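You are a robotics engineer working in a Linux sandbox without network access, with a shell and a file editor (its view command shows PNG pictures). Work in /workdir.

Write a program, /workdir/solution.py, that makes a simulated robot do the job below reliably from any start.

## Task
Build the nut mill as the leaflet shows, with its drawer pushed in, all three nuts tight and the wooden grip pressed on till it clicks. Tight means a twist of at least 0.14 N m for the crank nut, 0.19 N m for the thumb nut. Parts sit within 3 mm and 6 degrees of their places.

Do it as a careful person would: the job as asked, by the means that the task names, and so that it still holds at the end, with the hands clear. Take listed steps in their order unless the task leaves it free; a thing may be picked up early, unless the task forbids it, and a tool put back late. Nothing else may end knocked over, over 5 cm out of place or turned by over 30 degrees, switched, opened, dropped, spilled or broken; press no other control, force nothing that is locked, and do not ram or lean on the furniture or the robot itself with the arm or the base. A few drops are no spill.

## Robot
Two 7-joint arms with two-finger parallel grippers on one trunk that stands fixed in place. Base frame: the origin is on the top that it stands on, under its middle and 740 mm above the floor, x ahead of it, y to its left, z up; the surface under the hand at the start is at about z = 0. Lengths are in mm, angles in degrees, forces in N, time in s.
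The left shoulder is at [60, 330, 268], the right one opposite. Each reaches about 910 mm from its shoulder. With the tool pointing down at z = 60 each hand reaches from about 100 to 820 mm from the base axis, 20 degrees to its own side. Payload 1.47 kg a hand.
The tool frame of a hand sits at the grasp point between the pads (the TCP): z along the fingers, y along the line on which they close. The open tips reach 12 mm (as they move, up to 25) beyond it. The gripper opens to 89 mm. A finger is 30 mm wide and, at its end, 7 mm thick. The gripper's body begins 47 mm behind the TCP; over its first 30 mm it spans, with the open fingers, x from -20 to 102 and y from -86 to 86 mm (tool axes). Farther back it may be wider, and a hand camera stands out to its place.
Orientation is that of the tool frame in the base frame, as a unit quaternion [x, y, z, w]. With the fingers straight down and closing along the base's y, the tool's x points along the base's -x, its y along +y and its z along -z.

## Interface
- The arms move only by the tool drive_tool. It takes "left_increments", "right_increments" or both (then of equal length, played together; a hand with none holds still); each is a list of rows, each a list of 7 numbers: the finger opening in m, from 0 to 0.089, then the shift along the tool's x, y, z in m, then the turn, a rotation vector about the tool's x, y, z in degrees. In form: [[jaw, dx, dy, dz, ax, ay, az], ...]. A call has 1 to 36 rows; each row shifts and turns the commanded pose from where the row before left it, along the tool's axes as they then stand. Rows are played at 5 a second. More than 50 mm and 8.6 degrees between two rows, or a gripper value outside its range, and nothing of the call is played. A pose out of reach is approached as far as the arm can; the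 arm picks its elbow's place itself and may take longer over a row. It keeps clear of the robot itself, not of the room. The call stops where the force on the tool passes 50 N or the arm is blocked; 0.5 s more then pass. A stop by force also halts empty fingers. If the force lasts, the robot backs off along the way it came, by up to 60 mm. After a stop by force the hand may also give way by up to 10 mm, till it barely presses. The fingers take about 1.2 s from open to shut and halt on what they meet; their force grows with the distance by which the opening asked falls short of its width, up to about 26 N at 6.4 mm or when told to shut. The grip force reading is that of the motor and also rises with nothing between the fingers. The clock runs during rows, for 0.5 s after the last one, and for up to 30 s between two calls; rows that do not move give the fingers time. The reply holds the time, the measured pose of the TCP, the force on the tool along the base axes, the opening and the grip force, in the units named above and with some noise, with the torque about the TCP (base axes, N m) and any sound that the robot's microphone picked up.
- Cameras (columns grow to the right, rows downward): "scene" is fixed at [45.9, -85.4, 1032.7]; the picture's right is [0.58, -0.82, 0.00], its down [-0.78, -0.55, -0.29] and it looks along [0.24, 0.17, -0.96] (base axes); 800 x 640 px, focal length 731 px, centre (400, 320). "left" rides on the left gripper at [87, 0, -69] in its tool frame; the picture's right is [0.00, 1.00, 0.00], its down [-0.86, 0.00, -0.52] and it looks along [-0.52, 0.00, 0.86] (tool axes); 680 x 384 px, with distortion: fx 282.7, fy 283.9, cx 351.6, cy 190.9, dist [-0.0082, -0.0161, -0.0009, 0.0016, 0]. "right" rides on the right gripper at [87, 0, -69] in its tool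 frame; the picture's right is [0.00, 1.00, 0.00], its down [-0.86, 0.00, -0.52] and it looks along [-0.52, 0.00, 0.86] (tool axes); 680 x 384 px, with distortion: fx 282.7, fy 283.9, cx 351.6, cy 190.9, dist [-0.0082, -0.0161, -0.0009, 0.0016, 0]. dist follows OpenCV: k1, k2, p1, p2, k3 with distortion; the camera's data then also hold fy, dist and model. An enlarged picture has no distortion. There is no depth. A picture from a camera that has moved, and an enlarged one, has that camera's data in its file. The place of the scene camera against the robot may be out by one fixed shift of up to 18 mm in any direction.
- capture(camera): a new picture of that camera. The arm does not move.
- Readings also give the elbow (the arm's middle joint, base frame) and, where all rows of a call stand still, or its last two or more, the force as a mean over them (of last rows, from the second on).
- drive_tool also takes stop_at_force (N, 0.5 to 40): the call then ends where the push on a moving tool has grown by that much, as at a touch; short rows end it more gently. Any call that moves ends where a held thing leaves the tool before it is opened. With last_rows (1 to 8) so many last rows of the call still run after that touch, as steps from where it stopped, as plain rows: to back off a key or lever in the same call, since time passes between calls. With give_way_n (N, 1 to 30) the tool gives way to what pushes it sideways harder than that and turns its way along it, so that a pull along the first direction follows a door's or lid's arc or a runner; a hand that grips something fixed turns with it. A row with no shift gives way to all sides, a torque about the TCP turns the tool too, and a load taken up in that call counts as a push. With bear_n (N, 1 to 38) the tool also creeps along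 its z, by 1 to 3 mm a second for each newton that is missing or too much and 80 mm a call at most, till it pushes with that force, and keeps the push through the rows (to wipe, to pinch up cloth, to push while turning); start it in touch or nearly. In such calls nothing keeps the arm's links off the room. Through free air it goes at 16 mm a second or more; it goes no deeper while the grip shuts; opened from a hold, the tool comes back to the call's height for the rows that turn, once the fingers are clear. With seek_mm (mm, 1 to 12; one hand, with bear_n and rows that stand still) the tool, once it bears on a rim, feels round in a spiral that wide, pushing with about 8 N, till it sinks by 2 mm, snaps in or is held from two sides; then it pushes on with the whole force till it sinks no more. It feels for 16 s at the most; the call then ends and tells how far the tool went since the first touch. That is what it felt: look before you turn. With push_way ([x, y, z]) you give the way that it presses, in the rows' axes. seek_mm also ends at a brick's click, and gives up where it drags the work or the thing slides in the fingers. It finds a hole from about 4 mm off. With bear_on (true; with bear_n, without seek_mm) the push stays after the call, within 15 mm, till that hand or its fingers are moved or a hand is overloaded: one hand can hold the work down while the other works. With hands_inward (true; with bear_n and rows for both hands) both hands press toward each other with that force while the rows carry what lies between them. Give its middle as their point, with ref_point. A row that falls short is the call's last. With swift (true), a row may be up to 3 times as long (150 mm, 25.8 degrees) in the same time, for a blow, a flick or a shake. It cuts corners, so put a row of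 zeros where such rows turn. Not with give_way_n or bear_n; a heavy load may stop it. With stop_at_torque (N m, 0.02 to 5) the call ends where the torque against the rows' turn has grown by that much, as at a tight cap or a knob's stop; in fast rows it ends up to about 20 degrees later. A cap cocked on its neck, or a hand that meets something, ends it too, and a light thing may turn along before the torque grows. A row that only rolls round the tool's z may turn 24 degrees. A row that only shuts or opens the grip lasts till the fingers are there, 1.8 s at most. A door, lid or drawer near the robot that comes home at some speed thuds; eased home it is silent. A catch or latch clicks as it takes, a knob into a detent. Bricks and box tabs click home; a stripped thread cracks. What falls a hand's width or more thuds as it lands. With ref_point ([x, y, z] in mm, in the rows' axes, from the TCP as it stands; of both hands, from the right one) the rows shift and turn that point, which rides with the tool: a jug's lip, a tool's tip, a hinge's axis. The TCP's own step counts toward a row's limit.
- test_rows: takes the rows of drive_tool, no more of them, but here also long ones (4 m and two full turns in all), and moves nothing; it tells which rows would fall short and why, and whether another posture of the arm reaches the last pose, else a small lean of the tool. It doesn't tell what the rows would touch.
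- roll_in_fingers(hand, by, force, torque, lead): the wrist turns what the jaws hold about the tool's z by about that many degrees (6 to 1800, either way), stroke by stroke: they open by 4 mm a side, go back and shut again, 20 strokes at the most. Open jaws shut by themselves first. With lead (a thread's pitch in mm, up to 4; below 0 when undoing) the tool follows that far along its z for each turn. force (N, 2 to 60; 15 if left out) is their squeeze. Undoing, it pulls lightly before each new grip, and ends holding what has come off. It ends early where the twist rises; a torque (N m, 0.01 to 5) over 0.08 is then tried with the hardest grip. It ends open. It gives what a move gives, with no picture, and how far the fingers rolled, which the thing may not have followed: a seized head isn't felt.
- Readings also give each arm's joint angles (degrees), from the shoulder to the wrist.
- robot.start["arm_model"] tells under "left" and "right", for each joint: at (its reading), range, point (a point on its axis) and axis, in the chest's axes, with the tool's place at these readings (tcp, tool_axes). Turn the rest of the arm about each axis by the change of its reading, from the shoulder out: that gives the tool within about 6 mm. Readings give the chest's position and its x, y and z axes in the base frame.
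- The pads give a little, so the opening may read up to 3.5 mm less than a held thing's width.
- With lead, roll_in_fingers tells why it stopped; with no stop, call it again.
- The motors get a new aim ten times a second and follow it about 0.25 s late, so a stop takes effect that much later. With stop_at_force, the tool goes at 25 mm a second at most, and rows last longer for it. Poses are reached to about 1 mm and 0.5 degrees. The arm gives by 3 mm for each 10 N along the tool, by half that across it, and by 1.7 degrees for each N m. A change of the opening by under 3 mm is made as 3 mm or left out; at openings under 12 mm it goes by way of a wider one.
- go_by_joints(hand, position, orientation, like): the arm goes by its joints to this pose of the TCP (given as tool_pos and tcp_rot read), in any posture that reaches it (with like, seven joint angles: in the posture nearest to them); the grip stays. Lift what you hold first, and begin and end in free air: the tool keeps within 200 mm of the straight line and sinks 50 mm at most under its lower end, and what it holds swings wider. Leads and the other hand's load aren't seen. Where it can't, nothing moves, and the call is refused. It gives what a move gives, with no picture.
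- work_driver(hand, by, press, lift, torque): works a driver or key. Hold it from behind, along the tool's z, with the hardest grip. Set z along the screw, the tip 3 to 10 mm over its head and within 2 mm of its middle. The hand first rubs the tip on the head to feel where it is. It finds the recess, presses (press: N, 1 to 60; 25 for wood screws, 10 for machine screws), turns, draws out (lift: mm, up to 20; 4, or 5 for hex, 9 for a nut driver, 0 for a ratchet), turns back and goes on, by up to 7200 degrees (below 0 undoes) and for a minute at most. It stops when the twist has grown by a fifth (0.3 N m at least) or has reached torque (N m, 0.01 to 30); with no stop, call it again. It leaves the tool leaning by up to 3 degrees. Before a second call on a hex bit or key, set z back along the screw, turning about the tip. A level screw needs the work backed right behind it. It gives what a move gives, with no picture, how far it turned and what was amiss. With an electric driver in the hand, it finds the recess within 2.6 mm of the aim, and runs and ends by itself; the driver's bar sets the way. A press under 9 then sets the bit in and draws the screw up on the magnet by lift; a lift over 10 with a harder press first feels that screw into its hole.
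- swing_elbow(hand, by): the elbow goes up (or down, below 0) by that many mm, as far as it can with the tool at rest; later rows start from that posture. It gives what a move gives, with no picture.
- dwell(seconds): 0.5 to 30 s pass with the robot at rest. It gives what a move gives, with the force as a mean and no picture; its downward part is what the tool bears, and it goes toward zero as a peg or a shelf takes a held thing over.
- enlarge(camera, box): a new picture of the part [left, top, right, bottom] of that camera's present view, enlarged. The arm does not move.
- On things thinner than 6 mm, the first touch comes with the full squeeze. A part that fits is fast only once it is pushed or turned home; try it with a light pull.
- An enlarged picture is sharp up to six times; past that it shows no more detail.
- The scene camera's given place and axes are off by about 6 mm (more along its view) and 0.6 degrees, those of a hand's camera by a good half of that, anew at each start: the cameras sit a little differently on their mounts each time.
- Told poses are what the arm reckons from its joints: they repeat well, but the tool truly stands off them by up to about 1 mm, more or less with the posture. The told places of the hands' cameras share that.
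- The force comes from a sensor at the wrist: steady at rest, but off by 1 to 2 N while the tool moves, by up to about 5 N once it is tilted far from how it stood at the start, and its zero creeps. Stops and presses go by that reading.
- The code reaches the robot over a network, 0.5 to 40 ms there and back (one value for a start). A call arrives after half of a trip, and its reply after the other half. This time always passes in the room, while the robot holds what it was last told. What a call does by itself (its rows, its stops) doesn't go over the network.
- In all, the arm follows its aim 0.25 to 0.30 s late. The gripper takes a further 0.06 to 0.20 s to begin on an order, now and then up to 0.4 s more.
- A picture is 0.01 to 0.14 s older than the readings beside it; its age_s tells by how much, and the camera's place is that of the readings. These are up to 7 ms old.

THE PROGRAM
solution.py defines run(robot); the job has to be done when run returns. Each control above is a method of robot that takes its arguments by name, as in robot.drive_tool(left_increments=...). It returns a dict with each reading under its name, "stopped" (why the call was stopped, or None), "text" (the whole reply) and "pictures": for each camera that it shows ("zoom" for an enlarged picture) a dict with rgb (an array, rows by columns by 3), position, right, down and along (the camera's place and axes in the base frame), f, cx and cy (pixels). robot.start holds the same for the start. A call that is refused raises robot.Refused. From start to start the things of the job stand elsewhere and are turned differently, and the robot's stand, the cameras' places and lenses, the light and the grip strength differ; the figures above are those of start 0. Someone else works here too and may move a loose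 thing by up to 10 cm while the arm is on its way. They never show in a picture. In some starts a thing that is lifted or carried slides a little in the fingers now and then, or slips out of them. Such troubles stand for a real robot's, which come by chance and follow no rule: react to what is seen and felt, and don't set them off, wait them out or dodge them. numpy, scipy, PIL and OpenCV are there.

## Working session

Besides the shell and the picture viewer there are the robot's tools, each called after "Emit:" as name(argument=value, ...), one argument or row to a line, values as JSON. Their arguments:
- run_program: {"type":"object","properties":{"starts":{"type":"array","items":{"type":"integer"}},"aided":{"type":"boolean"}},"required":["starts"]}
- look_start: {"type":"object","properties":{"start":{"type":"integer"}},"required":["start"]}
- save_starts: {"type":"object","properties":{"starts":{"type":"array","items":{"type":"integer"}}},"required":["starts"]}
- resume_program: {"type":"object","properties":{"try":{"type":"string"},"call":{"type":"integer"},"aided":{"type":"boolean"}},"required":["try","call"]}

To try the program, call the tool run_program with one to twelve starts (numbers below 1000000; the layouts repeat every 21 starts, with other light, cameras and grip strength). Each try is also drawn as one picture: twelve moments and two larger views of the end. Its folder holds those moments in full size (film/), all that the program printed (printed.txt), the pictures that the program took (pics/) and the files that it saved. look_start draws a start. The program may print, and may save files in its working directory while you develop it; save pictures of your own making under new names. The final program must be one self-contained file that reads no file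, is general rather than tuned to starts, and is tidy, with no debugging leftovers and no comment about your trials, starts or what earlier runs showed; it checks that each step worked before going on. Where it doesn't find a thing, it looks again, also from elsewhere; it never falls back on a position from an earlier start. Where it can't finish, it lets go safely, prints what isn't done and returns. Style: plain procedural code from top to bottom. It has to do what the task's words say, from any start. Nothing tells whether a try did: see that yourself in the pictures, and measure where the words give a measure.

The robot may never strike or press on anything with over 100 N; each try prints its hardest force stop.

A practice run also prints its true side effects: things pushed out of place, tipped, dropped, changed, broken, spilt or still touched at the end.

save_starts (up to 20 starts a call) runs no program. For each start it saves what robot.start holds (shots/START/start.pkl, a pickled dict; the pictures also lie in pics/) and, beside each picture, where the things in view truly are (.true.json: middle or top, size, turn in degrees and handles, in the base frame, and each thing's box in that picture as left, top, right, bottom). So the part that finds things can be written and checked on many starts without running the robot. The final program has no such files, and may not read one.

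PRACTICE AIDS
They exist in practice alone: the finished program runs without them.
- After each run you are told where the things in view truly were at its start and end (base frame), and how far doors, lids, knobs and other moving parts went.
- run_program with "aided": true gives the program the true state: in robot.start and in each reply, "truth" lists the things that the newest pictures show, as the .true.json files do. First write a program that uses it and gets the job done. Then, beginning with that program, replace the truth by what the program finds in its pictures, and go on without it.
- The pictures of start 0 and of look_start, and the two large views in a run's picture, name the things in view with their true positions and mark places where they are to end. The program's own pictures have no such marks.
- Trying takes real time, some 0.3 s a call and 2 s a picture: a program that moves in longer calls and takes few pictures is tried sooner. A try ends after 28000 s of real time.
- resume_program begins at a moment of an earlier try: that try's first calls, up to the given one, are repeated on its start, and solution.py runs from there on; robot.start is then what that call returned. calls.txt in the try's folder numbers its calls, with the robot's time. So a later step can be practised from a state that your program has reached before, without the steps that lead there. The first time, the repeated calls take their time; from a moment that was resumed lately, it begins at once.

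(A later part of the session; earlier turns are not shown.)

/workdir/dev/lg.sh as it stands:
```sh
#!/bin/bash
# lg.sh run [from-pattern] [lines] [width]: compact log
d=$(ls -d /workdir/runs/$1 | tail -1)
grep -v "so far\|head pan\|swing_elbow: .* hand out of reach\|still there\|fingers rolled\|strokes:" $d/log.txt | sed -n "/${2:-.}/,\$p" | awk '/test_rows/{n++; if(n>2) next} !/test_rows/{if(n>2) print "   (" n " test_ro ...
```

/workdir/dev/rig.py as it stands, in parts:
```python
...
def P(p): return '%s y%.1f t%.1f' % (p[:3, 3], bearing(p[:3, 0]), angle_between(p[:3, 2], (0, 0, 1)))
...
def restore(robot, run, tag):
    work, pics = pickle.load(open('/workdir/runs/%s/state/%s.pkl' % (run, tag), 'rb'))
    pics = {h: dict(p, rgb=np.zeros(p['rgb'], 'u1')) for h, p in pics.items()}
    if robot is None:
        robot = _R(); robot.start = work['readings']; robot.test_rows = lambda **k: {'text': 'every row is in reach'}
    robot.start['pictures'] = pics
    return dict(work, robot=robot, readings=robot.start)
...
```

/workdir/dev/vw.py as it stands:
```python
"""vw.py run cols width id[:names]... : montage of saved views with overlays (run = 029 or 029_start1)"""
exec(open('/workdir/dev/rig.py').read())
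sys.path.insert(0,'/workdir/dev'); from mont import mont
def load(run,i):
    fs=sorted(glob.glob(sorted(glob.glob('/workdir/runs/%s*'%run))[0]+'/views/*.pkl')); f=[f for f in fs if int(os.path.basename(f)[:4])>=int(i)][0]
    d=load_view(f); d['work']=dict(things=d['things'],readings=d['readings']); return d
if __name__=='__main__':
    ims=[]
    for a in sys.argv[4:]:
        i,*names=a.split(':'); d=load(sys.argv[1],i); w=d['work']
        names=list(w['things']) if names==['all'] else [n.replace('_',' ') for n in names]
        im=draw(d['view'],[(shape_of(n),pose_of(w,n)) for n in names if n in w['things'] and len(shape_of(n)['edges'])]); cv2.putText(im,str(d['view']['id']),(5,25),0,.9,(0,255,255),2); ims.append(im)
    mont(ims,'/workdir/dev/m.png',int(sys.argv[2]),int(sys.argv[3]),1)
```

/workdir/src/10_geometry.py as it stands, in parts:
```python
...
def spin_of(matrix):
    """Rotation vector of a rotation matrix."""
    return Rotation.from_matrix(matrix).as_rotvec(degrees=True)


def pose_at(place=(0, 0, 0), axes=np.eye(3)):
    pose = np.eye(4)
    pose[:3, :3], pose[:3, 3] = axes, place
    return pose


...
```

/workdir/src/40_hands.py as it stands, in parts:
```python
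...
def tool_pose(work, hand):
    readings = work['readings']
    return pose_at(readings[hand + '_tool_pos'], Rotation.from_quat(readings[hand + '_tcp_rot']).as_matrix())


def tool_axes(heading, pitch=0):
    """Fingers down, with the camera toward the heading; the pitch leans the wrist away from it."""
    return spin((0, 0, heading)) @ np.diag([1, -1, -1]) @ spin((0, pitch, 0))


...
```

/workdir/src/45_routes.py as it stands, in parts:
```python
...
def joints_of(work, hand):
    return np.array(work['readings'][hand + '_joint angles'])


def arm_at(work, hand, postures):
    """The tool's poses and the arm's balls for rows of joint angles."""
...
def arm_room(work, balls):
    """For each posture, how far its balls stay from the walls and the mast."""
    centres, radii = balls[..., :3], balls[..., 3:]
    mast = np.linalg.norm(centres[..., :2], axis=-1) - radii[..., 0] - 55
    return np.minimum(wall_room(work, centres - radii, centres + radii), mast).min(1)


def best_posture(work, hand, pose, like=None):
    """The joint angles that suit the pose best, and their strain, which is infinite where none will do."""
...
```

```bash
cd /workdir && cat > dev/t6.py <<'E'
exec(open('/workdir/dev/rig.py').read())
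work=restore(None,'035_start3','step7'); hand='left'
print(work['ranges'][hand].T, work['table'].ravel())
def jac(q):
    T=arm_at(work,hand,[q]+[q+0.01*e for e in np.eye(7)])[0]
    return np.array([np.r_[(t[:3,3]-T[0][:3,3])/1000,np.radians(spin_of(t[:3,:3]@T[0][:3,:3].T))] for t in T[1:]]).T/np.radians(0.01)
def roll(q,by):
    out=[]
    for k in range(int(abs(by))):
        z=arm_at(work,hand,[q])[0][0][:3,2]
        q=q+np.degrees(np.linalg.pinv(jac(q))@np.r_[0,0,0,z*np.radians(np.sign(by))]); 
        if k%40==39: out.append(q)
    return out
for x,y in ((420,377),(330,330),(550,370),(400,150)):
    q,s=best_posture(work,hand,pose_at((x,y,170.5),tool_axes(11))); print(x,y,q,s,arm_room(work,arm_at(work,hand,[q])[1]))
    for by in (170,-170):
        qs=roll(q,by); print('  ',by,qs[-1],arm_room(work,arm_at(work,hand,qs)[1]))
import os
for f in sorted(os.listdir('runs/035_start3/state')):
    if 'mishap' in f: w=restore(None,'035_start3',f[:-4]); print(f,joints_of(w,hand),w['readings']['left_elbow'],P(tool_pose(w,hand)),arm_room(w,arm_at(w,hand,[joints_of(w,hand)])[1]))
E
python dev/t6.py; dev/lg.sh 035_start3 '#666' 30 150
```

```text
[[-175. -116. -175.   -3. -175.  -95. -175.]
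 [ 175.  118.  175.  181.  175.  178.  175.]] [  -50. -1000.   745.   520.]
420 377 [ -7.5 -16.3  -0.  143.8  -0.   52.6   3.5] 5.523910003222258e-07 [52.1]
   170 [  13.9  -17.5  -20.7  143.7   -7.6   53.  -150.3] [44.5 36.8 28.8 20.2]
   -170 [-28.9 -17.5  20.7 143.7   7.6  53.  157.4] [59.7 67.5 75.8 84.9]
330 330 [ -0.  -37.8  -0.  159.6  -0.   58.2  11. ] 0.01303629065401202 [47.2]
   170 [  34.3  -44.2  -32.8  158.5  -25.    63.2 -127.5] [ 19.3  -8.4 -36.6 -65.6]
   -170 [-34.4 -44.3  32.8 158.5  25.   63.2 149.5] [ 75.9 106.3 139.3 106.2]
550 370 [ -4.7   7.6   0.  117.6  -0.   54.8   6.3] 0.16032926147763002 [40.]
   170 [ -14.1    7.8    9.8  117.6   -1.6   54.8 -152.5] [38.5 37.  35.4 33.9]
   -170 [  4.8   7.8  -9.8 117.6   1.6  54.8 165.1] [41.5 43.  44.6 46.1]
400 150 [ 27.9 -12.    0.  139.8   0.   52.3  38.9] 0.008009886629158205 [53.6]
   170 [  44.2  -12.5  -15.8  139.7   -4.3   52.4 -117.7] [50.  46.4 42.7 38.8]
   -170 [ 11.6 -12.5  15.8 139.7   4.3  52.4 195.5] [57.2 60.9 64.8 68.9]
mishap518.pkl [ -3.9  -8.1  -1.9 128.6  -0.1  59.5 -10.5] [71.0, 332.1, 564.9] [478.8 372.2 211.1] y-4.8 t179.8 [45.1]
mishap520.pkl [ -3.9 -11.   -1.9 119.7  -0.2  71.3 -10.5] [56.0, 331.0, 566.0] [478.7 372.9 282.2] y-4.8 t179.8 [46.1]
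mishap705.pkl [  31.8  -19.3  -37.2  144.1  -16.9   54.5 -176.7] [27.8, 387.0, 557.9] [412.7 377.6 159.7] y176.7 t177.2 [-8.]
mishap706.pkl [  31.8  -19.5  -37.   144.1  -17.    54.9 -176.6] [27.0, 386.8, 558.0] [411.5 377.3 160.1] y176.6 t176.9 [-8.3]
mishap707.pkl [  31.9  -19.6  -36.9  144.1  -17.2   55.3 -176.4] [27.1, 387.9, 558.1] [410.5 376.6 160.8] y176.5 t176.7 [-8.6]
mishap708.pkl [  32.   -19.6  -36.8  144.1  -17.5   55.6 -176.3] [27.1, 387.9, 558.1] [409.2 376.8 160.9] y176.4 t176.3 [-8.6]
mishap709.pkl [  32.   -19.7  -36.6  144.1  -17.7   56.1 -176.2] [26.0, 388.0, 558.1] [408.1 376.8 161.2] y176.2 t175.9 [-8.7]
mishap710.pkl [  32.   -19.9  -36.2  144.   -18.    56.8 -176. ] [25.0, 388.2, 558.0] [405.9 375.9 162.3] y175.8 t175.5 [-8.9]
 #666 drive_tool: the left forearm leant on something, up to 46 N
 #666 drive_tool: stopped in row 2 (left hand): the arm was blocked (forearm on something outside); 
 #667 drive_tool: the left forearm leant on something, up to 28 N
 #667 drive_tool: stopped in row 2 (left hand): the arm was blocked (forearm on something outside); 
 #668 drive_tool: the left forearm leant on something, up to 27 N
 #668 drive_tool: stopped in row 2 (left hand): the arm was blocked (forearm on something outside); 
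 #669 roll_in_fingers: the left forearm leant on something, up to 37 N
 #669 roll_in_fingers: stopped: the arm was blocked (forearm on something outside); 
#669 rolled t768 [414.7 377.2 166.8] h177 F [0.0, 0.2, -1.3] op 38.2
 seated thumb nut 1 [0 -0.6 6.7] tilt 0.0 0.59 1.00
 #671 drive_tool: the left forearm leant on something, up to 35 N
 #671 drive_tool: stopped in row 2 (left hand): the arm was blocked (forearm on something outside); 
 #672 drive_tool: the left forearm leant on something, up to 30 N
 #672 drive_tool: stopped in row 2 (left hand): the arm was blocked (forearm on something outside); 
 #673 drive_tool: the left forearm leant on something, up to 24 N
 #673 drive_tool: stopped in row 2 (left hand): the arm was blocked (forearm on something outside); 
 #674 drive_tool: the left forearm leant on something, up to 25 N
 #674 drive_tool: stopped in row 2 (left hand): the arm was blocked (forearm on something outside); 
 #675 drive_tool: the left forearm leant on something, up to 27 N
 #675 drive_tool: stopped in row 2 (left hand): the arm was blocked (forearm on something outside); 
 #676 roll_in_fingers: the left forearm leant on something, up to 25 N
 #676 roll_in_fingers: stopped: the arm was blocked (forearm on something outside); 
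#676 rolled t781 [413.2 377.1 165.1] h177 F [0.2, 0.0, -1.0] op 38.2
 seated thumb nut 1 [0 -0.7 6.6] tilt 0.0 0.57 1.00
 #678 drive_tool: the left forearm leant on something, up to 31 N
 #678 drive_tool: stopped in row 2 (left hand): the arm was blocked (forearm on something outside); 
 #679 drive_tool: the left forearm leant on something, up to 32 N
 #679 drive_tool: stopped in row 2 (left hand): the arm was blocked (forearm on something outside); 
 #680 drive_tool: the left forearm leant on something, up to 29 N
 #680 drive_tool: stopped in row 2 (left hand): the arm was blocked (forearm on something outside); 
```

```bash
cd /workdir && head -12 runs/033_start2/log.txt | cut -c1-170; grep -h -i "rif\|rolled\|strokes" runs/03[23]_start2/log.txt | cut -c1-170; grep -n "roll_in" -B1 -A1 runs/035_start3/calls.txt | head -8; grep -h "rolled t" runs/035_start{0,2,16}/log.txt | cut -c1-90
```

```text
a 2.7 [-27.2, -16.1, 1.5, 121.7, 0.4, 74.7, -6.0] [33.1, 314.9, 564.1] [416.2, 500.0, 299.9]
b 4.0 [-3.0, -16.3, 0.2, 128.5, 0.0, 67.8, -2.7] [28.0, 328.0, 564.1] [449.8, 349.0, 259.7]
roll 72 5.1 [5.9, -16.6, -8.1, 128.6, -2.4, 67.7, -73.2] [26.9, 340.9, 563.9] [450.1, 350.5, 259.9]
roll 72 6.4 [15.1, -17.1, -16.3, 128.4, -4.9, 68.0, -142.7] [27.1, 353.9, 563.1] [450.0, 349.8, 260.1]
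roll -72 7.6 [5.9, -16.6, -7.9, 128.5, -2.4, 67.8, -72.7] [27.1, 340.9, 564.0] [449.9, 349.6, 259.8]
roll -72 8.8 [-3.0, -16.3, 0.1, 128.4, 0.0, 67.9, -2.6] [28.0, 328.0, 564.1] [450.0, 349.9, 259.9]
roll -72 9.9 [-11.7, -16.3, 7.7, 128.3, 2.5, 68.0, 67.2] [30.1, 317.1, 564.0] [450.0, 350.4, 259.8]
roll 72 11.2 [-2.6, -16.2, -0.3, 128.3, -0.1, 68.0, -2.9] [29.2, 329.0, 564.1] [450.1, 350.1, 259.6]
   #9 roll_in_fingers: stopped: the jaws are shut, and hold nothing
rif 60 14.5 [-2.6, -16.2, -0.2, 128.2, -0.1, 68.1, -3.0] [29.2, 329.0, 564.1] [450.3, 349.7, 260.3]
   #10 roll_in_fingers: stopped: the jaws are shut, and hold nothing
rif 150 16.6 [-2.6, -16.2, -0.2, 128.2, -0.1, 68.1, -3.0] [29.2, 329.0, 564.1] [450.3, 349.7, 260.3]
rif 60 14.5 [-2.6, -16.2, -0.2, 128.2, -0.1, 68.1, -3.0] [29.2, 329.0, 564.1] [450.3, 349.7, 260.3]
rif 150 16.6 [-2.6, -16.2, -0.2, 128.2, -0.1, 68.1, -3.0] [29.2, 329.0, 564.1] [450.3, 349.7, 260.3]
rif 400 18.6 [-2.6, -16.2, -0.2, 128.2, -0.1, 68.1, -3.0] [29.2, 329.0, 564.1] [450.3, 349.7, 260.3]
661-661 748.4 s drive_tool
662:662 756.3 s roll_in_fingers
663-663 756.4 s enlarge
--
668-668 760.6 s drive_tool
669:669 768.1 s roll_in_fingers
670-670 768.1 s enlarge
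--
#538 rolled t603 [296.4  60.9 169.8] h112 F [-0.6, -0.1, 0.5] op 25.6 cpu87
#540 rolled t654 [296.   60.2 166.7] h112 F [0.3, -0.1, 0.0] op 38.4 cpu87
#547 rolled t676 [295.8  62.  166.1] h112 F [0.4, 0.2, 0.8] op 25.2 cpu88
#554 rolled t732 [296.4  60.5 161.4] h111 F [0.2, -0.2, -0.2] op 38.4 cpu88
#561 rolled t782 [296.4  61.  159.4] h-76 F [0.1, -0.2, -0.1] op 38.4 cpu88
#592 rolled t861 [410.1  39.  167.2] h-176 F [0.2, -0.2, -0.1] op 39.2 cpu90
#594 rolled t911 [410.4  39.3 165.2] h-176 F [0.0, -0.2, -0.2] op 39.2 cpu91
#597 rolled t963 [410.   39.2 162.5] h-177 F [0.0, -0.5, 0.0] op 39.2 cpu91
#601 rolled t987 [410.8  38.9 162.1] h-29 F [0.0, -0.3, -0.2] op 39.6 cpu91
#846 rolled t1278 [352.5  48.9 201.9] h-31 F [-0.3, -0.2, -0.2] op 32.8 cpu111
#853 rolled t1333 [353.8  50.  199.3] h-32 F [-0.2, 0.0, -0.2] op 33.2 cpu111
#860 rolled t1388 [352.7  49.3 197.6] h-32 F [-0.3, 0.0, 0.1] op 34.0 cpu111
#867 rolled t1407 [353.6  48.6 197.9] h-32 F [-0.2, -0.2, 0.0] op 32.8 cpu111
#532 rolled t634 [377.  505.7 167.2] h-124 F [-0.2, 0.1, 0.3] op 38.7 cpu94
#535 rolled t686 [377.3 506.6 164.2] h-124 F [-0.2, -0.5, -0.3] op 39.5 cpu95
#540 rolled t739 [377.2 505.9 161.3] h-125 F [-0.1, -0.5, -0.4] op 38.5 cpu95
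#547 rolled t757 [376.8 505.4 162.7] h-154 F [-0.4, -0.1, 0.2] op 38.5 cpu95
#581 rolled t838 [401.2 392.  168.3] h162 F [-0.2, 0.1, -0.1] op 39.3 cpu97
#588 rolled t894 [400.9 392.3 165.9] h161 F [-0.7, -0.3, -0.3] op 38.7 cpu98
#591 rolled t955 [401.3 392.2 162.6] h-19 F [-0.4, 0.1, -0.5] op 38.7 cpu98
#594 rolled t971 [401.7 392.3 162.2] h-17 F [-0.7, -0.1, -0.1] op 38.5 cpu98
#449 rolled t565 [422.4 294.  168.6] h-7 F [0.3, 0.1, -0.7] op 39.1 cpu81
#456 rolled t620 [422.2 294.5 166.5] h-8 F [0.3, 0.0, -0.7] op 39.1 cpu82
#463 rolled t676 [422.1 294.5 163.5] h-9 F [0.6, 0.0, -0.8] op 39.1 cpu82
#470 rolled t694 [421.6 294.7 164.1] h-44 F [0.5, -0.2, -0.7] op 39.5 cpu82
#546 rolled t826 [351.1 386.1 169.5] h173 F [0.4, -0.2, -0.9] op 39.1 cpu94
#548 rolled t877 [350.7 386.3 168.9] h172 F [0.3, -0.2, -0.8] op 39.1 cpu94
#552 rolled t929 [350.8 385.9 168.1] h172 F [0.6, -0.1, -0.7] op 39.1 cpu94
#554 rolled t990 [349.8 388.8 168. ] h129 F [0.4, -0.1, -0.8] op 39.9 cpu95
#561 rolled t1067 [352.3 386.4 170.4] h-166 F [0.6, -0.1, -0.7] op 38.8 cpu95
#568 rolled t1084 [350.1 386.  169.9] h-171 F [0.6, -0.1, -0.8] op 38.8 cpu95
```

```bash
cd /workdir && f() { dev/lg.sh 035_start$1 "$2" 2000 ${4:-150} | grep -v '^ *File\|~~\|\^\^\|no route left .320. 560' | head -$3; }; echo == 2; f 2 'STEP collar' 48 190; echo == 16; f 16 'STEP collar' 22; grep "seated\|rolled t" runs/035_start16/log.txt | sed -n 16,30p | cut -c1-100
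```

```text
== 2
STEP collar 620 MB 279
 no route left [105. 256.5 68.7] y-60.0 t150.0
 refused left [109.9 248. 65.5] y120.0 t120.0 [122.6 14.2 -60.2 154. 8.9 80. 169.3] for [109.9 248. 65.5] y120.0 t120.0
 refused left [112.5 250. 65.5] y135.0 t120.0 [-12.8 13.1 59. 154.5 -5.3 79.2 -169.1] for [112.5 250. 65.5] y135.0 t120.0
 no route left [107. 246.8 65.5] y105.0 t120.0
 no route left [105.5 256.9 68.7] y-45.0 t150.0
 no route left [114.4 252.5 65.5] y150.0 t120.0
 no route right [105. 256.5 68.7] y-60.0 t150.0
 no route right [105.5 256.9 68.7] y-45.0 t150.0
 no route right [114.4 252.5 65.5] y150.0 t120.0
 refused left [105. 256.5 68.7] y-60.0 t150.0 [88.3 -43.4 -38. 176.3 -23. 74.3 18.7] for [105. 256.5 68.7] y-60.0 t150.0
 refused left [109.9 248. 65.5] y120.0 t120.0 [122.6 14.2 -60.2 154. 8.9 80. 169.3] for [109.9 248. 65.5] y120.0 t120.0
 refused left [112.5 250. 65.5] y135.0 t120.0 [-12.8 13.1 59. 154.5 -5.3 79.2 -169.1] for [112.5 250. 65.5] y135.0 t120.0
 no route left [107. 246.8 65.5] y105.0 t120.0
 no route left [105.5 256.9 68.7] y-45.0 t150.0
 no route left [114.4 252.5 65.5] y150.0 t120.0
 no route right [105. 256.5 68.7] y-60.0 t150.0
 no route right [105.5 256.9 68.7] y-45.0 t150.0
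 no route right [114.4 252.5 65.5] y150.0 t120.0
 refused left [105. 256.5 68.7] y-60.0 t150.0 [88.3 -43.4 -38. 176.3 -23. 74.3 18.7] for [105. 256.5 68.7] y-60.0 t150.0
 refused left [109.9 248. 65.5] y120.0 t120.0 [122.6 14.2 -60.2 154. 8.9 80. 169.3] for [109.9 248. 65.5] y120.0 t120.0
 refused left [112.5 250. 65.5] y135.0 t120.0 [-12.8 13.1 59. 154.5 -5.3 79.2 -169.1] for [112.5 250. 65.5] y135.0 t120.0
 no route left [107. 246.8 65.5] y105.0 t120.0
 no route left [105.5 256.9 68.7] y-45.0 t150.0
 no route left [114.4 252.5 65.5] y150.0 t120.0
 no route right [105. 256.5 68.7] y-60.0 t150.0
 no route right [105.5 256.9 68.7] y-45.0 t150.0
 no route right [114.4 252.5 65.5] y150.0 t120.0
 refused left [105. 256.5 68.7] y-60.0 t150.0 [88.3 -43.4 -38. 176.3 -23. 74.3 18.7] for [105. 256.5 68.7] y-60.0 t150.0
 refused left [109.9 248. 65.5] y120.0 t120.0 [122.6 14.2 -60.2 154. 8.9 80. 169.3] for [109.9 248. 65.5] y120.0 t120.0
 refused left [112.5 250. 65.5] y135.0 t120.0 [-12.8 13.1 59. 154.5 -5.3 79.2 -169.1] for [112.5 250. 65.5] y135.0 t120.0
 no route left [107. 246.8 65.5] y105.0 t120.0
 no route left [105.5 256.9 68.7] y-45.0 t150.0
 no route left [114.4 252.5 65.5] y150.0 t120.0
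 no route right [105. 256.5 68.7] y-60.0 t150.0
 no route right [105.5 256.9 68.7] y-45.0 t150.0
 no route right [114.4 252.5 65.5] y150.0 t120.0
 refused left [105. 256.5 68.7] y-60.0 t150.0 [88.3 -43.4 -38. 176.3 -23. 74.3 18.7] for [105. 256.5 68.7] y-60.0 t150.0
 refused left [109.9 248. 65.5] y120.0 t120.0 [122.6 14.2 -60.2 154. 8.9 80. 169.3] for [109.9 248. 65.5] y120.0 t120.0
 refused left [112.5 250. 65.5] y135.0 t120.0 [-12.8 13.1 59. 154.5 -5.3 79.2 -169.1] for [112.5 250. 65.5] y135.0 t120.0
 no route left [107. 246.8 65.5] y105.0 t120.0
 no route left [105.5 256.9 68.7] y-45.0 t150.0
 no route left [114.4 252.5 65.5] y150.0 t120.0
 no route right [105. 256.5 68.7] y-60.0 t150.0
 no route right [105.5 256.9 68.7] y-45.0 t150.0
 no route right [114.4 252.5 65.5] y150.0 t120.0
 refused left [105. 256.5 68.7] y-60.0 t150.0 [88.3 -43.4 -38. 176.3 -23. 74.3 18.7] for [105. 256.5 68.7] y-60.0 t150.0
 refused left [109.9 248. 65.5] y120.0 t120.0 [122.6 14.2 -60.2 154. 8.9 80. 169.3] for [109.9 248. 65.5] y120.0 t120.0
== 16
STEP collar 665 MB 279
 seated collar [-1.6 -1.2 -3. ] tilt 0.0 0.08 1.00
 seated collar [0 1. 1.5] tilt 0.0 0.15 1.00
CHECKPOINT step11 call 668
STEP crank 668 MB 279
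MISHAP no hand can take the crank
CHECKPOINT mishap668 call 668
STEP make_safe 668 MB 279
STEP survey 669 MB 279
STEP crank 750 MB 280
MISHAP no hand can take the crank
CHECKPOINT mishap750 call 750
STEP make_safe 750 MB 280
STEP survey 750 MB 280
STEP crank 828 MB 280
MISHAP no hand can take the crank
CHECKPOINT mishap828 call 828
STEP make_safe 828 MB 280
STEP survey 828 MB 280
STEP crank 904 MB 280
MISHAP no hand can take the crank
CHECKPOINT mishap904 call 904
   seated thumb nut 2 [-0.  -0.4  6.1] tilt 0.0 0.60 1.00
#548 rolled t877 [350.7 386.3 168.9] h172 F [0.3, -0.2, -0.8] op 39.1 cpu94
   seated thumb nut 2 [-0.  -0.4  3.6] tilt 0.0 0.66 1.00
#552 rolled t929 [350.8 385.9 168.1] h172 F [0.6, -0.1, -0.7] op 39.1 cpu94
   seated thumb nut 2 [-0.1 -0.5  1.4] tilt 0.0 0.62 1.00
#554 rolled t990 [349.8 388.8 168. ] h129 F [0.4, -0.1, -0.8] op 39.9 cpu95
   seated thumb nut 2 [0.4 0.3 1.2] tilt 0.0 0.61 1.00
#561 rolled t1067 [352.3 386.4 170.4] h-166 F [0.6, -0.1, -0.7] op 38.8 cpu95
   seated thumb nut 2 [ 0.1 -0.4  1.8] tilt 0.0 0.62 1.00
#568 rolled t1084 [350.1 386.  169.9] h-171 F [0.6, -0.1, -0.8] op 38.8 cpu95
   seated thumb nut 2 [ 0.1 -0.5  1.4] tilt 0.0 0.63 1.00
   seated bush [ 0.3  0.3 -0.9] tilt 0.0 0.52 1.00
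   seated collar [-1.6 -1.2 -3. ] tilt 0.0 0.08 1.00
   seated collar [-0.   1.   1.5] tilt 0.0 0.15 1.00
```

```bash
cd /workdir && f() { dev/lg.sh 035_start$1 "$2" 2000 ${4:-150} | grep -v '^ *File\|~~\|\^\^\|no route\|refused' | head -$3; }; f 2 'MISHAP no hand can take the collar' 40 200; cat > dev/t7.py <<'E'
import json,glob,numpy as np
for s in range(20):
    t=json.load(open(glob.glob('/workdir/shots/%d/pics/*scene*.true.json'%s)[0]))
    t=t if isinstance(t,list) else t.get('things',t)
    out=[]
    for o in t:
        c=np.array(o.get('centre') or o.get('middle') or o.get('top'))
        for nm,b in (('L',(60,330)),('R',(60,-330)),('M',(0,0))):
            d=np.linalg.norm(c[:2]-b)
            if d<(185 if nm!='M' else 150): out.append('%s %s%.0f@%.0f'%(o['name'].split()[-1],nm,d,np.degrees(np.arctan2(*(c[:2]-b)[::-1]))))
    print(s,', '.join(out))
E
python dev/t7.py
```

```text
MISHAP no hand can take the collar
CHECKPOINT mishap769 call 769
STEP make_safe 769 MB 279
STEP survey 769 MB 279
STEP collar 848 MB 286
 measure collar [102.4 257.6 0 ] y0 t0.0 moved [-1.8 -0.2 0 ] 0.0 score ['0.58']
 #859 drive_tool: stopped in row 2 (left hand): the force on the tool passed its limit at 50 N (the readings are from after the stop) (hand on the robot's body); 
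 #860 drive_tool: left hand out of reach, approached as far as the arm can: row 1 (row 1: the arm would meet the robot's body; short by 8.0 mm and 2.0 degrees)
MISHAP something is in the way of the fingers at the collar
CHECKPOINT mishap861 call 861
STEP make_safe 861 MB 286
STEP survey 862 MB 286
STEP collar 944 MB 286
 measure collar [102.2 258. 0 ] y0 t0.0 moved [-1.6 -0.3 0 ] 0.0 score ['0.57']
 #955 drive_tool: stopped in row 2 (left hand): the force on the tool passed its limit at 53 N (the readings are from after the stop) (hand on the robot's body); 
 #956 drive_tool: left hand out of reach, approached as far as the arm can: row 1 (row 1: the arm would meet the robot's body; short by 8.0 mm and 1.0 degrees)
MISHAP something is in the way of the fingers at the collar
CHECKPOINT mishap957 call 957
STEP make_safe 957 MB 286
STEP survey 958 MB 286
STEP collar 1044 MB 286
 test_rows: (row 1: the arm would meet the robot's body; short by 26.0 mm and 0.0 degrees; another posture of the arm reaches the last pose)
 #1053 go_by_joints: stopped (left hand): the arm was blocked (hand on the robot's body); 
MISHAP the left hand was stopped (left hand): the arm was blocked (hand on the robot's body); 
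CHECKPOINT mishap1053 call 1053
STEP make_safe 1053 MB 286
STEP survey 1054 MB 286
STEP collar 1137 MB 286
 measure collar [102.3 257.7 0 ] y0 t0.0 moved [-1.4 -1. 0 ] 0.0 score ['0.58']
 #1148 drive_tool: stopped in row 2 (left hand): the force on the tool passed its limit at 53 N (the readings are from after the stop) (hand on the robot's body); 
 #1149 drive_tool: left hand out of reach, approached as far as the arm can: row 1 (row 1: the arm would meet the robot's body; short by 8.0 mm and 2.0 degrees)
MISHAP something is in the way of the fingers at the collar
CHECKPOINT mishap1150 call 1150
STEP make_safe 1150 MB 286
STEP park 1151 MB 286
STEP park 1156 MB 286
0 grip R112@11
1 drawer M140@7
2 collar L84@-59, nut L148@27
3 
4 ring L165@24, bush L112@-32
5 grip L142@42
6 spacer L170@22, nut L115@-24
7 nut L143@-82
8 
9 bush L183@-50
10 drawer L163@62, nut L178@-61, nut L180@9
11 ring L109@-71, collar R87@60, arm R131@34, nut L168@-25
12 collar L153@-7
13 nut R146@18, nut R181@36
14 grip L102@82, nut L166@67
15 arm L150@38, grip L85@-69
16 drawer L144@28, bush L152@-63, nut L94@-59, nut L132@-12
17 bush R171@35
18 collar L120@9, nut L129@-47
19 drawer L178@-70
```

```bash
cd /workdir && cat > dev/t6.py <<'E'
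exec(open('/workdir/dev/rig.py').read())
for f in ('mishap861','mishap957','mishap1053'):
    w=restore(None,'035_start2',f)
    for hand in HANDS: print(f,joints_of(w,hand),P(tool_pose(w,hand)),tool_pose(w,hand)[:3,2], w['readings'][hand+'_wrist_force'])
E
python dev/t6.py; ls runs/035_start2/film; python dev/vw.py 035_start2 2 700 855:collar 950:collar
```

```text
mishap861 [ 90.9 -39.8 -41.  176.3 -25.3  69.4  19. ] [110.5 249.4  56.8] y-60.6 t151.3 [-0.2  0.4 -0.9] [0.4, -1.3, 1.2]
mishap861 [-41.4 -25.8  -0.1 129.8   0.   76.   -1.6] [ 319.4 -560.   300.3] y-39.9 t179.9 [ 0.  0. -1.] [0.3, -0.7, 0.5]
mishap957 [ 92.1 -38.6 -42.  176.1 -25.2  68.4  19.5] [109.1 247.7  54.6] y-60.4 t151.0 [-0.2  0.4 -0.9] [0.0, -2.1, 1.6]
mishap957 [-41.9 -25.6   0.4 129.6   0.2  76.1  -1.7] [ 320.2 -559.8  300.2] y-39.9 t179.9 [-0.  0. -1.] [0.8, -0.5, 0.6]
mishap1053 [125.5  16.  -62.8 153.5  10.   80.4 167.6] [112.7 245.9  65.6] y119.6 t120.2 [-0.4  0.8 -0.5] [0.0, -2.1, 0.7]
mishap1053 [-41.6 -25.7   0.2 129.8   0.1  76.   -1.5] [ 320.2 -559.2  299.6] y-39.9 t179.9 [-0.  0. -1.] [0.8, -1.1, 0.8]
00_0s.png
01_47s.png
02_107s.png
03_192s.png
04_266s.png
05_370s.png
06_507s.png
07_779s.png
08_1060s.png
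09_1317s.png
10_1557s.png
11_1771s.png
```

View /workdir/dev/m.png

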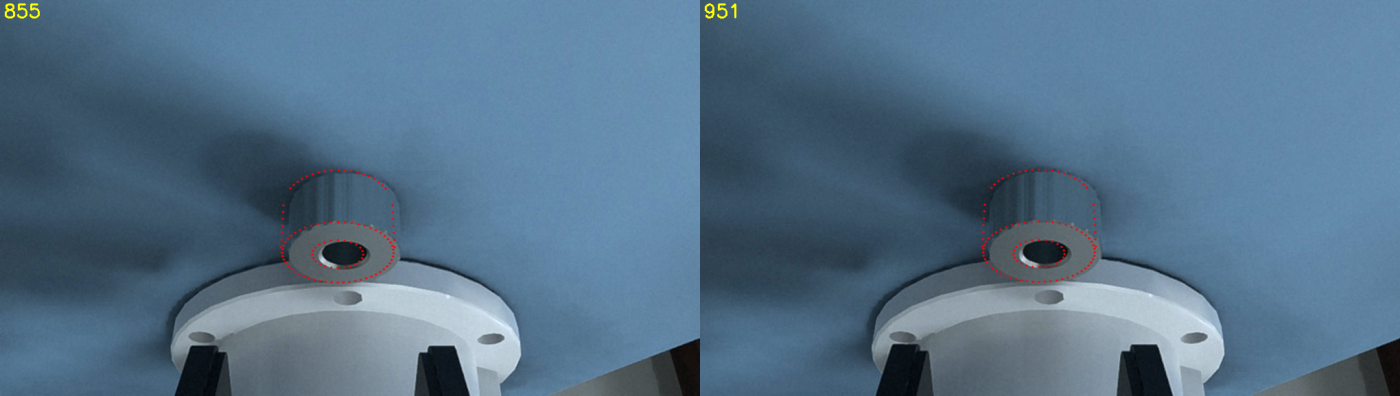

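View /workdir/runs/035_start2/film.png

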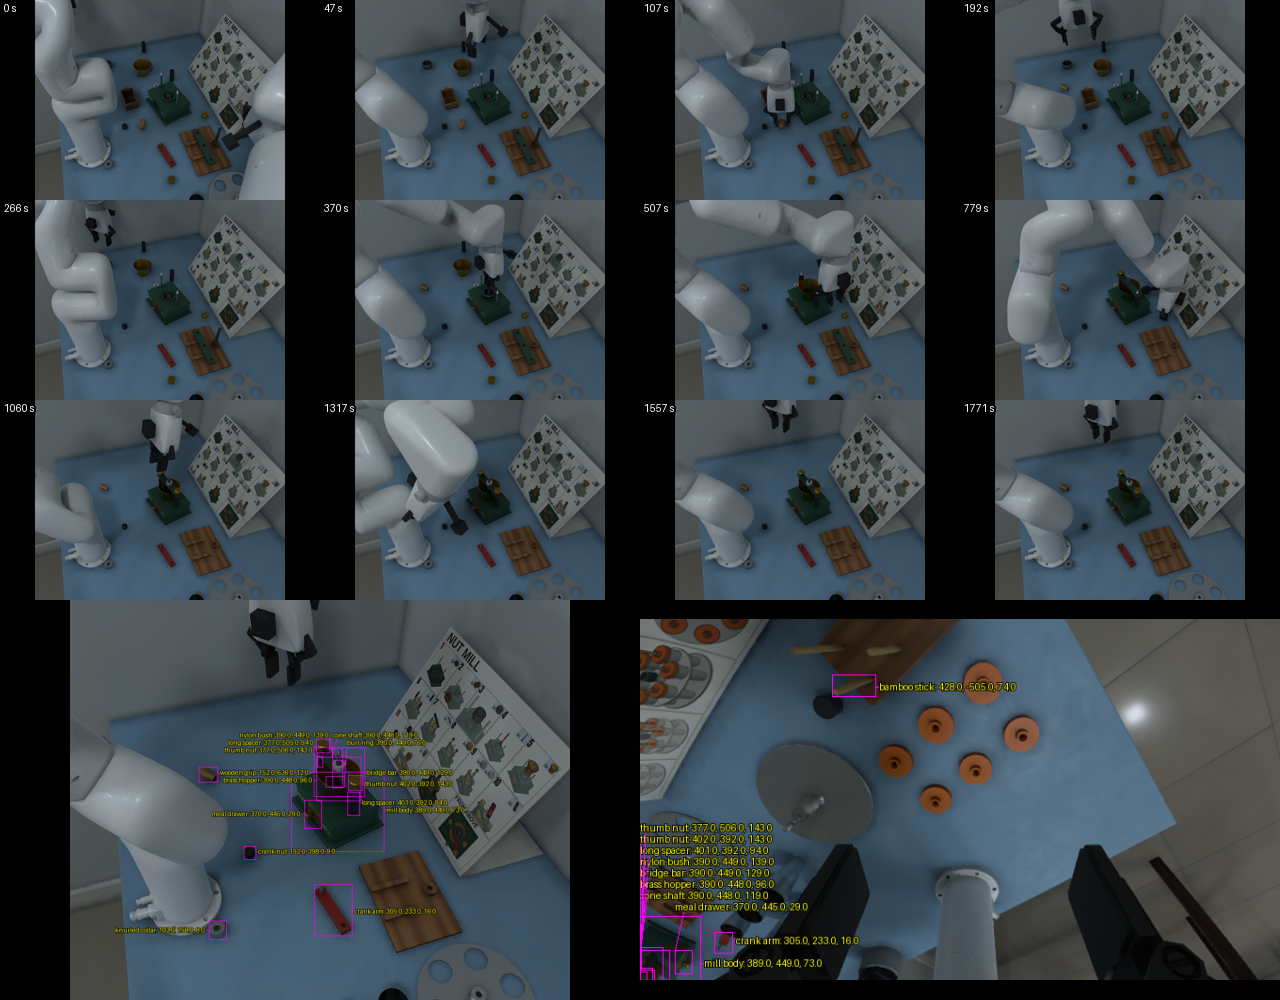

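```bash
cd /workdir && f() { dev/lg.sh 035_start$1 "$2" 2000 ${4:-150} | grep -v '^ *File\|~~\|\^\^\|no route left .320' | head -$3; }; f 0 'STEP ring' 14 200; f 10 'STEP ring' 22 | grep -v "no route"; cat src/55_finding.py
```

```text
STEP ring 174 MB 292
 measure ring [162.3 103.5 0 ] y0.0 t0.0 moved [1.3 6.4 0 ] 0.0 score ['0.01']
MISHAP the ring is not where it was
CHECKPOINT mishap182 call 182
STEP make_safe 182 MB 292
 #183 drive_tool: the left forearm leant on something, up to 56 N
 #183 drive_tool: stopped in row 12 (left hand): the arm was blocked (forearm on something outside); 
STEP survey 183 MB 292
 #184 go_by_joints: the left forearm leant on something, up to 27 N
 #184 go_by_joints: stopped (left hand): the arm was blocked; 
MISHAP the left hand was stopped (left hand): the arm was blocked; 
CHECKPOINT mishap184 call 184
STEP make_safe 184 MB 292
 #185 drive_tool: the left forearm leant on something, up to 56 N
STEP ring 265 MB 270
 measure ring [453.5 431.8 0 ] y0.0 t0.0 moved [0.5 0 0 ] 0.0 score ['0.72']
#283 gripped ring t336 [453.6 431.7 33.7] h45 F [-0.2, 0.2, 1.1] op 47.4
 held ring [-0.1 0.1 0 ] 0.63
 #287 go_by_joints: heard: thud
 #287 go_by_joints: stopped (left hand): the held thing left the tool; 
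MISHAP the left hand was stopped (left hand): the held thing left the tool; 
CHECKPOINT mishap287 call 287
STEP make_safe 287 MB 270
MISHAP the ring is not in the fingers
CHECKPOINT mishap288 call 288
STEP survey 288 MB 270
 found ring [454.9 394.7 0 ] y0 t0.0 0.50
STEP ring 369 MB 270
 measure ring [455.4 394.7 0 ] y0 t0.0 moved [0.5 0 0 ] 0.0 score ['0.72']
#382 gripped ring t410 [455.6 394.9 33.3] h60 F [0.3, 0.8, 1.0] op 47.4
 held ring [0 0.1 0 ] 0.69
 peek [-0.9 30. -45.3]
 measure body [450.5 245.6 0 ] y-82.4 t0.0 moved [-0.2 0.1 0 ] 0 score ['0.60']
 slid? ring [0 0 0] [0 0 0] 0.77 [0 0 0] [-0.1 0 0 ] 0.77 true [0.1 0.7 0.4]
#397 down ring short -0.1 t426 [451.2 245.6 97. ] h-37 F [0.4, 0.5, 0.8] op 47.4
 seated ring [0 0 -0.2] tilt 0.0 0.67 0.77
# ---------------------------------------------------------------------------------------------
# Finding things in wide views
# ---------------------------------------------------------------------------------------------

CELL = 5
LYING_TILT = {'grip': 82, 'hopper': 73, 'shaft': 96}
# Things that look much the same after half a turn, and the point that they turn about.
HALF_TURNS = {'drawer': (0, 9.8), 'crank': (37.5, 0), 'board': (0, 0)}


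def half_turned(kind, pose):
    pivot = flat_pose(*HALF_TURNS[kind])
    return pose @ pivot @ turned((0, 0, 180)) @ inverse(pivot)


def stances(kind, fallen):
    """Rotations in which a part comes to rest."""
    turns = [(0, 0, 0)] + [(0, tilt, 0) for tilt in (-14, 12) if kind == 'crank']
    if kind == 'grip' or fallen and kind in (*ROUND, 'shaft'):
        turns.append((0, LYING_TILT.get(kind, 90), 0))
    elif fallen:
        turns += [(90, 0, 0), (-90, 0, 0)]
    if fallen and kind not in (*TWO_FACED, 'shaft'):
        turns.append((0, 166 if kind == 'crank' else 180, 0))
    return [spin(turn) for turn in turns]


def level_cells(low, high, z=0):
    return np.stack(np.meshgrid(*map(np.arange, low, high, (CELL, CELL)), [z], indexing='ij'), -1)[:, :, 0]


def unexplained(work, view, margin=2.5):
    """Colours of the pixels that no known thing accounts for; the rest is -1."""
    known = [(shape_of(name), pose_of(work, name)) for name in work['things']]
    return np.where(silhouette(view, view['screens'] + known, margin), -1, colours(view).astype(np.int8))


def likely_places(kind, cells, views, images, count):
    """The cells that show the kind's colour in most views."""
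    hits, seen = np.zeros((2, *cells.shape[:2]), np.float32)
    for view, image in zip(views, images):
        colour = pick_out(view, image, cells, -1)
        hits += colour == COLOUR_OF[kind]
        seen += colour >= 0
    size = np.mean((SHAPES[kind]['high'] - SHAPES[kind]['low'])[:2]) / CELL
    share = (hits / (seen + 0.5)) ** 2
    heat = cv2.GaussianBlur(share, (0, 0), 0.3 * size) - cv2.GaussianBlur(share, (0, 0), 0.8 * size)
    if size < 10:
        heat -= cv2.GaussianBlur(share, (0, 0), 1.2 * size)
    places, least = [], max(0.01, 0.1 * heat.max())
    while len(places) < count and heat.max() > least:
        row, column = np.unravel_index(heat.argmax(), heat.shape)
        places.append(cells[row, column])
        cv2.circle(heat, (int(column), int(row)), int(0.6 * size) + 1, 0, -1)
    return places


def best_views(views, form, place, others):
    """The views that show best what may stand at the place, cut down to it."""
    reach = np.linalg.norm(form['high'] - form['low']) / 2 + 12
    box = place + np.array([(x, y, z) for x in (-reach, 0, reach) for y in (-reach, 0, reach) for z in (3, form['high'][2])])
    core, worth = (box + box.mean(0)) / 2, []
    for view in views:
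        pixels, depth = project(view, core)
        shown = in_picture(view, pixels) & ~hidden(core, view['pose'][:3, 3], [*view['screens'], *others])
        worth.append(shown.mean() ** 2 * view['f'] / depth.mean())
    return [cropped(views[i], box) for i in np.argsort(worth)[::-1][:4] if worth[i] > 0.3 * max(worth)]


def colour_share(form, pose, colour, views):
    """How much of the shape's outline is filled with that colour."""
    hits = total = 0
    for view in views:
        inside = silhouette(view, [(form, pose)], -1) & ~silhouette(view, view['screens'])
        hits, total = hits + (colours(view)[inside] == colour).sum(), total + inside.sum()
    return hits / (total + 20)


def colour_match(kind, pose, views):
    """How well the colours suit a part at that pose, from 0 to 1."""
    share = colour_share(SHAPES[kind], pose, COLOUR_OF[kind], views)
    knob = shape(SHAPES['drawer']['solids'][-1:])
    knob_seen = colour_share(knob, pose, BRASS, views) - colour_share(knob, pose, TABLE, views) if kind == 'drawer' else 1
    return min(1, (4 if kind in ('collar', 'shaft') else 2) * share) * np.clip(0.7 + 0.8 * knob_seen, 0.2, 1)


def rated(kind, form, pose, views, others, span=2):
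    """The pose drawn onto the views, after its score."""
    play = np.array([3, 3, 3, 5, 5, 5]) if kind == 'crank' else 3 * LEVEL_PLAY
    pose, match = fit(form, pose, views, play, (1.5 * span, span, 2, 1.2, 0.8), others)
    return match * colour_match(kind, pose, views), pose


def try_at(work, kind, form, place, views, fallen):
    """The pose near the place in which the thing suits the views best, after its score."""
    others = things_near(work, place, None)
    views = best_views(views, form, place, others)
    size = np.linalg.norm((form['high'] - form['low'])[:2])
    grain, offers = max(1.5, size / 35), [(0, None)]
    for axes in stances(kind, fallen) if views else ():
        yaws = range(0, 180 if kind == 'body' else 360, 8 if size > 80 else 15) if kind not in ROUND or abs(axes[2, 2]) < 0.9 else [0]
        poses = [resting(form, spin((0, 0, yaw)) @ axes, place) for yaw in yaws]
        pose = sweep(form, poses, views[:2], level_grid(8 + size / 8, grain), grain, others)[0]
        offers.append(rated(kind, form, pose, views, others, 2 * grain))
        if kind in HALF_TURNS:
            offers.append(rated(kind, form, half_turned(kind, offers[-1][1]), views, others))
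    return max(offers, key=lambda offer: offer[0])


def offers_for(work, kind, form, views, images, fallen=False):
    """Poses in which such a thing may rest, after their scores."""
    low, high = work['table']
    if 'body' in work['things']:
        middle = pose_of(work, 'body')[:2, 3]
        low, high = np.maximum(low, middle - 700), np.minimum(high, middle + 700)
    height = {'body': 55, 'board': 8, 'crank': 12, 'grip': 14, 'spacer': 30}.get(kind, 0.8 * form['high'][2])
    cells = level_cells(low, high, min(height, 12) if fallen else height)
    places = likely_places(kind, cells, views, images, 3 if np.ptp(form['edges'][:, :2]) > 80 else 10)
    return [try_at(work, kind, form, place * (1, 1, 0), views, fallen) for place in places]


def still_there(work, name, views):
    """Whether the views show the thing where it was last."""
    form, pose, others = form_of(work, name), pose_of(work, name), neighbours(work, name)
    views = best_views(views, form, middle_of(form, pose) - UP * form['high'][2] / 2, others)
    score, found = rated(kind_of(name), form, pose, views, others) if views else (0, pose)
    log('   still there', name, '%.2f' % score, gap_between(pose, found))
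    if score > 0.15:
        note_pose(work, name, found, 1)
    return score > 0.15


def overlaps(work, name, pose):
    """Whether a thing at that pose would take the room of another part."""
    form = shape_of(name)
    return any(np.mean(distance_to(shape_of(other), carry(inverse(pose_of(work, other)) @ pose, surface(form))) < 2) > 0.3
               or distance_to(form, carry(inverse(pose), [middle_of(shape_of(other), pose_of(work, other))]))[0] < 0
               for other in work['things'] if other in PARTS)


def find_parts(work, views, fallen):
    """Adds the missing parts that the views show."""
    missing = [name for name in PARTS if name not in work['things']]
    images = [unexplained(work, view) for view in views] if missing else []
    offers = [(*offer, kind) for kind in sorted({kind_of(name) for name in missing})
              for offer in offers_for(work, kind, SHAPES[kind], views, images, fallen)]
    for score, pose, kind in sorted(offers, key=lambda offer: -offer[0]):
        name = next((name for name in missing if kind_of(name) == kind and name not in work['things']), None)
        if name and score > 0.22 and not overlaps(work, name, pose):
            note_pose(work, name, pose, 2)
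            log('   found', name, P(pose), '%.2f' % score)


def find_stand(work, name, views):
    """Finds the mill's body or the board, with the parts that sit on it."""
    things = work['things']
    if name in things and still_there(work, name, views):
        return
    if name in things:
        group = {other: things.pop(other) for other in (*riders(work, name), name)}
    else:
        group = {part: {'on': name, 'seat': seat, 'doubt': 2} for part, seat in ON_BOARD.items() if name == 'board'}
    form = dict(SHAPES[name], fitted=[(shape_of(part), thing['seat']) for part, thing in group.items() if part != name])
    offers = offers_for(work, name, form, views, [unexplained(work, view) for view in views])
    score, pose = max(offers, key=lambda offer: offer[0], default=(0, None))
    log('   found', name, pose is not None and P(pose), '%.2f' % score)
    if score > 0.08 or name in group:
        things.update(group)
    if score <= 0.08:
        raise RuntimeError(f'the {name} is not to be seen')
    if name == 'body' and name in group and pose[:3, 0] @ group[name]['pose'][:3, 0] < 0:
        pose = pose @ turned((0, 0, 180))
    note_pose(work, name, pose, 2)


def find_table(work, views):
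    """Sets the bounds of the top that the views show; walls are taken to stand on them."""
    cells = level_cells((-100, -1000), (1000, 1200))
    blue = sum(pick_out(view, colours(view), cells, -1) == TABLE for view in views) > 0
    blue = cv2.morphologyEx(blue.astype(np.uint8), cv2.MORPH_OPEN, np.ones((7, 7)))
    labels, sizes = cv2.connectedComponentsWithStats(blue)[1:3]
    points = cells[np.isin(labels, 1 + np.flatnonzero(sizes[1:, 4] > 400))][:, :2]
    arms = np.vstack([arm_cloud(work, hand) for hand in HANDS])
    low, high = (arms[:, :2] - arms[:, 3:] + 10).min(0), (arms[:, :2] + arms[:, 3:] - 10).max(0)
    points = np.vstack([points, (points[0, 0], low[1]), high])
    work['table'] = np.array([points.min(0), points.max(0)])


def find_leaflets(work, views):
    form, (near, far) = SHAPES['leaflet'], work['table']
    shifts = np.array([(x, y, 0) for x in np.arange(far[0] - 150, far[0] - 60, 6) for y in np.arange(near[1], far[1], 6)])
    inner, outer = form['edges'][::4, :3] * (0.94, 0.95, 0.9) + (0, 0, 12), form['edges'][::4, :3] * (1.1, 1.05, 1)
    for name in ('leaflet 1', 'leaflet 2'):
        scores = np.zeros(len(shifts))
        for view in views:
            a, b = (pick_out(view, colours(view), shifts[:, None] + points, -1) for points in (inner, outer))
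            scores += ((a == PALE) & (b == TABLE)).sum(1) - (a == TABLE).sum(1)
        place = shifts[scores.argmax()]
        near_views = [cropped(view, corners(form, pose_at(place), 20)) for view in views]
        pose, match = fit(form, pose_at(place), near_views, 10 * LEVEL_PLAY, (12, 6, 3, 2))
        log('   leaflet', P(pose), match, scores.max())
        if match > 0.12 and scores.max() > 20:
            note_pose(work, name, pose, 3)
        shifts = shifts[np.abs(shifts[:, 1] - place[1]) > 400]


def find_clutter(work, views):
    """Points on whatever else stands on the table: what several views show in front of it, and none as bare."""
    (x0, y0), (x1, y1) = work['table']
    top, images = shape([block(x0 + 15, x1 - 15, y0 + 15, y1 - 15, 0, 0)]), []
    for view in views:
        rows, columns = np.indices(view['rgb'].shape[:2])[:, ::4, ::4]
        inside = buried(top, onto_level(view, np.dstack([columns, rows])).reshape(-1, 3), -0.1).reshape(rows.shape)
        shadows = (colours(view) == DARK) & (unexplained(work, view, 14) < 0)
        images.append((unexplained(work, view, 4) > TABLE) & ~shadows & (cv2.resize(np.uint8(inside), view['rgb'].shape[1::-1]) > 0))
    cells = level_cells(*work['table'])
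    height = np.zeros(cells.shape[:2], np.float32)
    for z in range(3, 125, 8):
        votes, spots = np.zeros(height.size), np.arange(height.size)
        for view, image in zip(views, images):
            points = cells.reshape(-1, 3)[spots] + (0, 0, z)
            votes[spots] += pick_out(view, image, points, False)
            bare = pick_out(view, colours(view), points, -1) == TABLE
            votes[spots[bare]], spots = 0, spots[~bare]
        solid = cv2.morphologyEx(np.uint8(votes >= (2 if z < 90 else 3)).reshape(height.shape), cv2.MORPH_OPEN, np.ones((2, 2)))
        height[solid > 0] = z + 5
    work['height'] = height
    lowest = cv2.erode(height, np.ones((3, 3)))
    work['clutter'] = np.array([(*cells[i, j, :2], z, 4) for i, j in np.argwhere(height)
                                for z in np.arange(height[i, j], lowest[i, j] - 1, -8)]).reshape(-1, 4)
```

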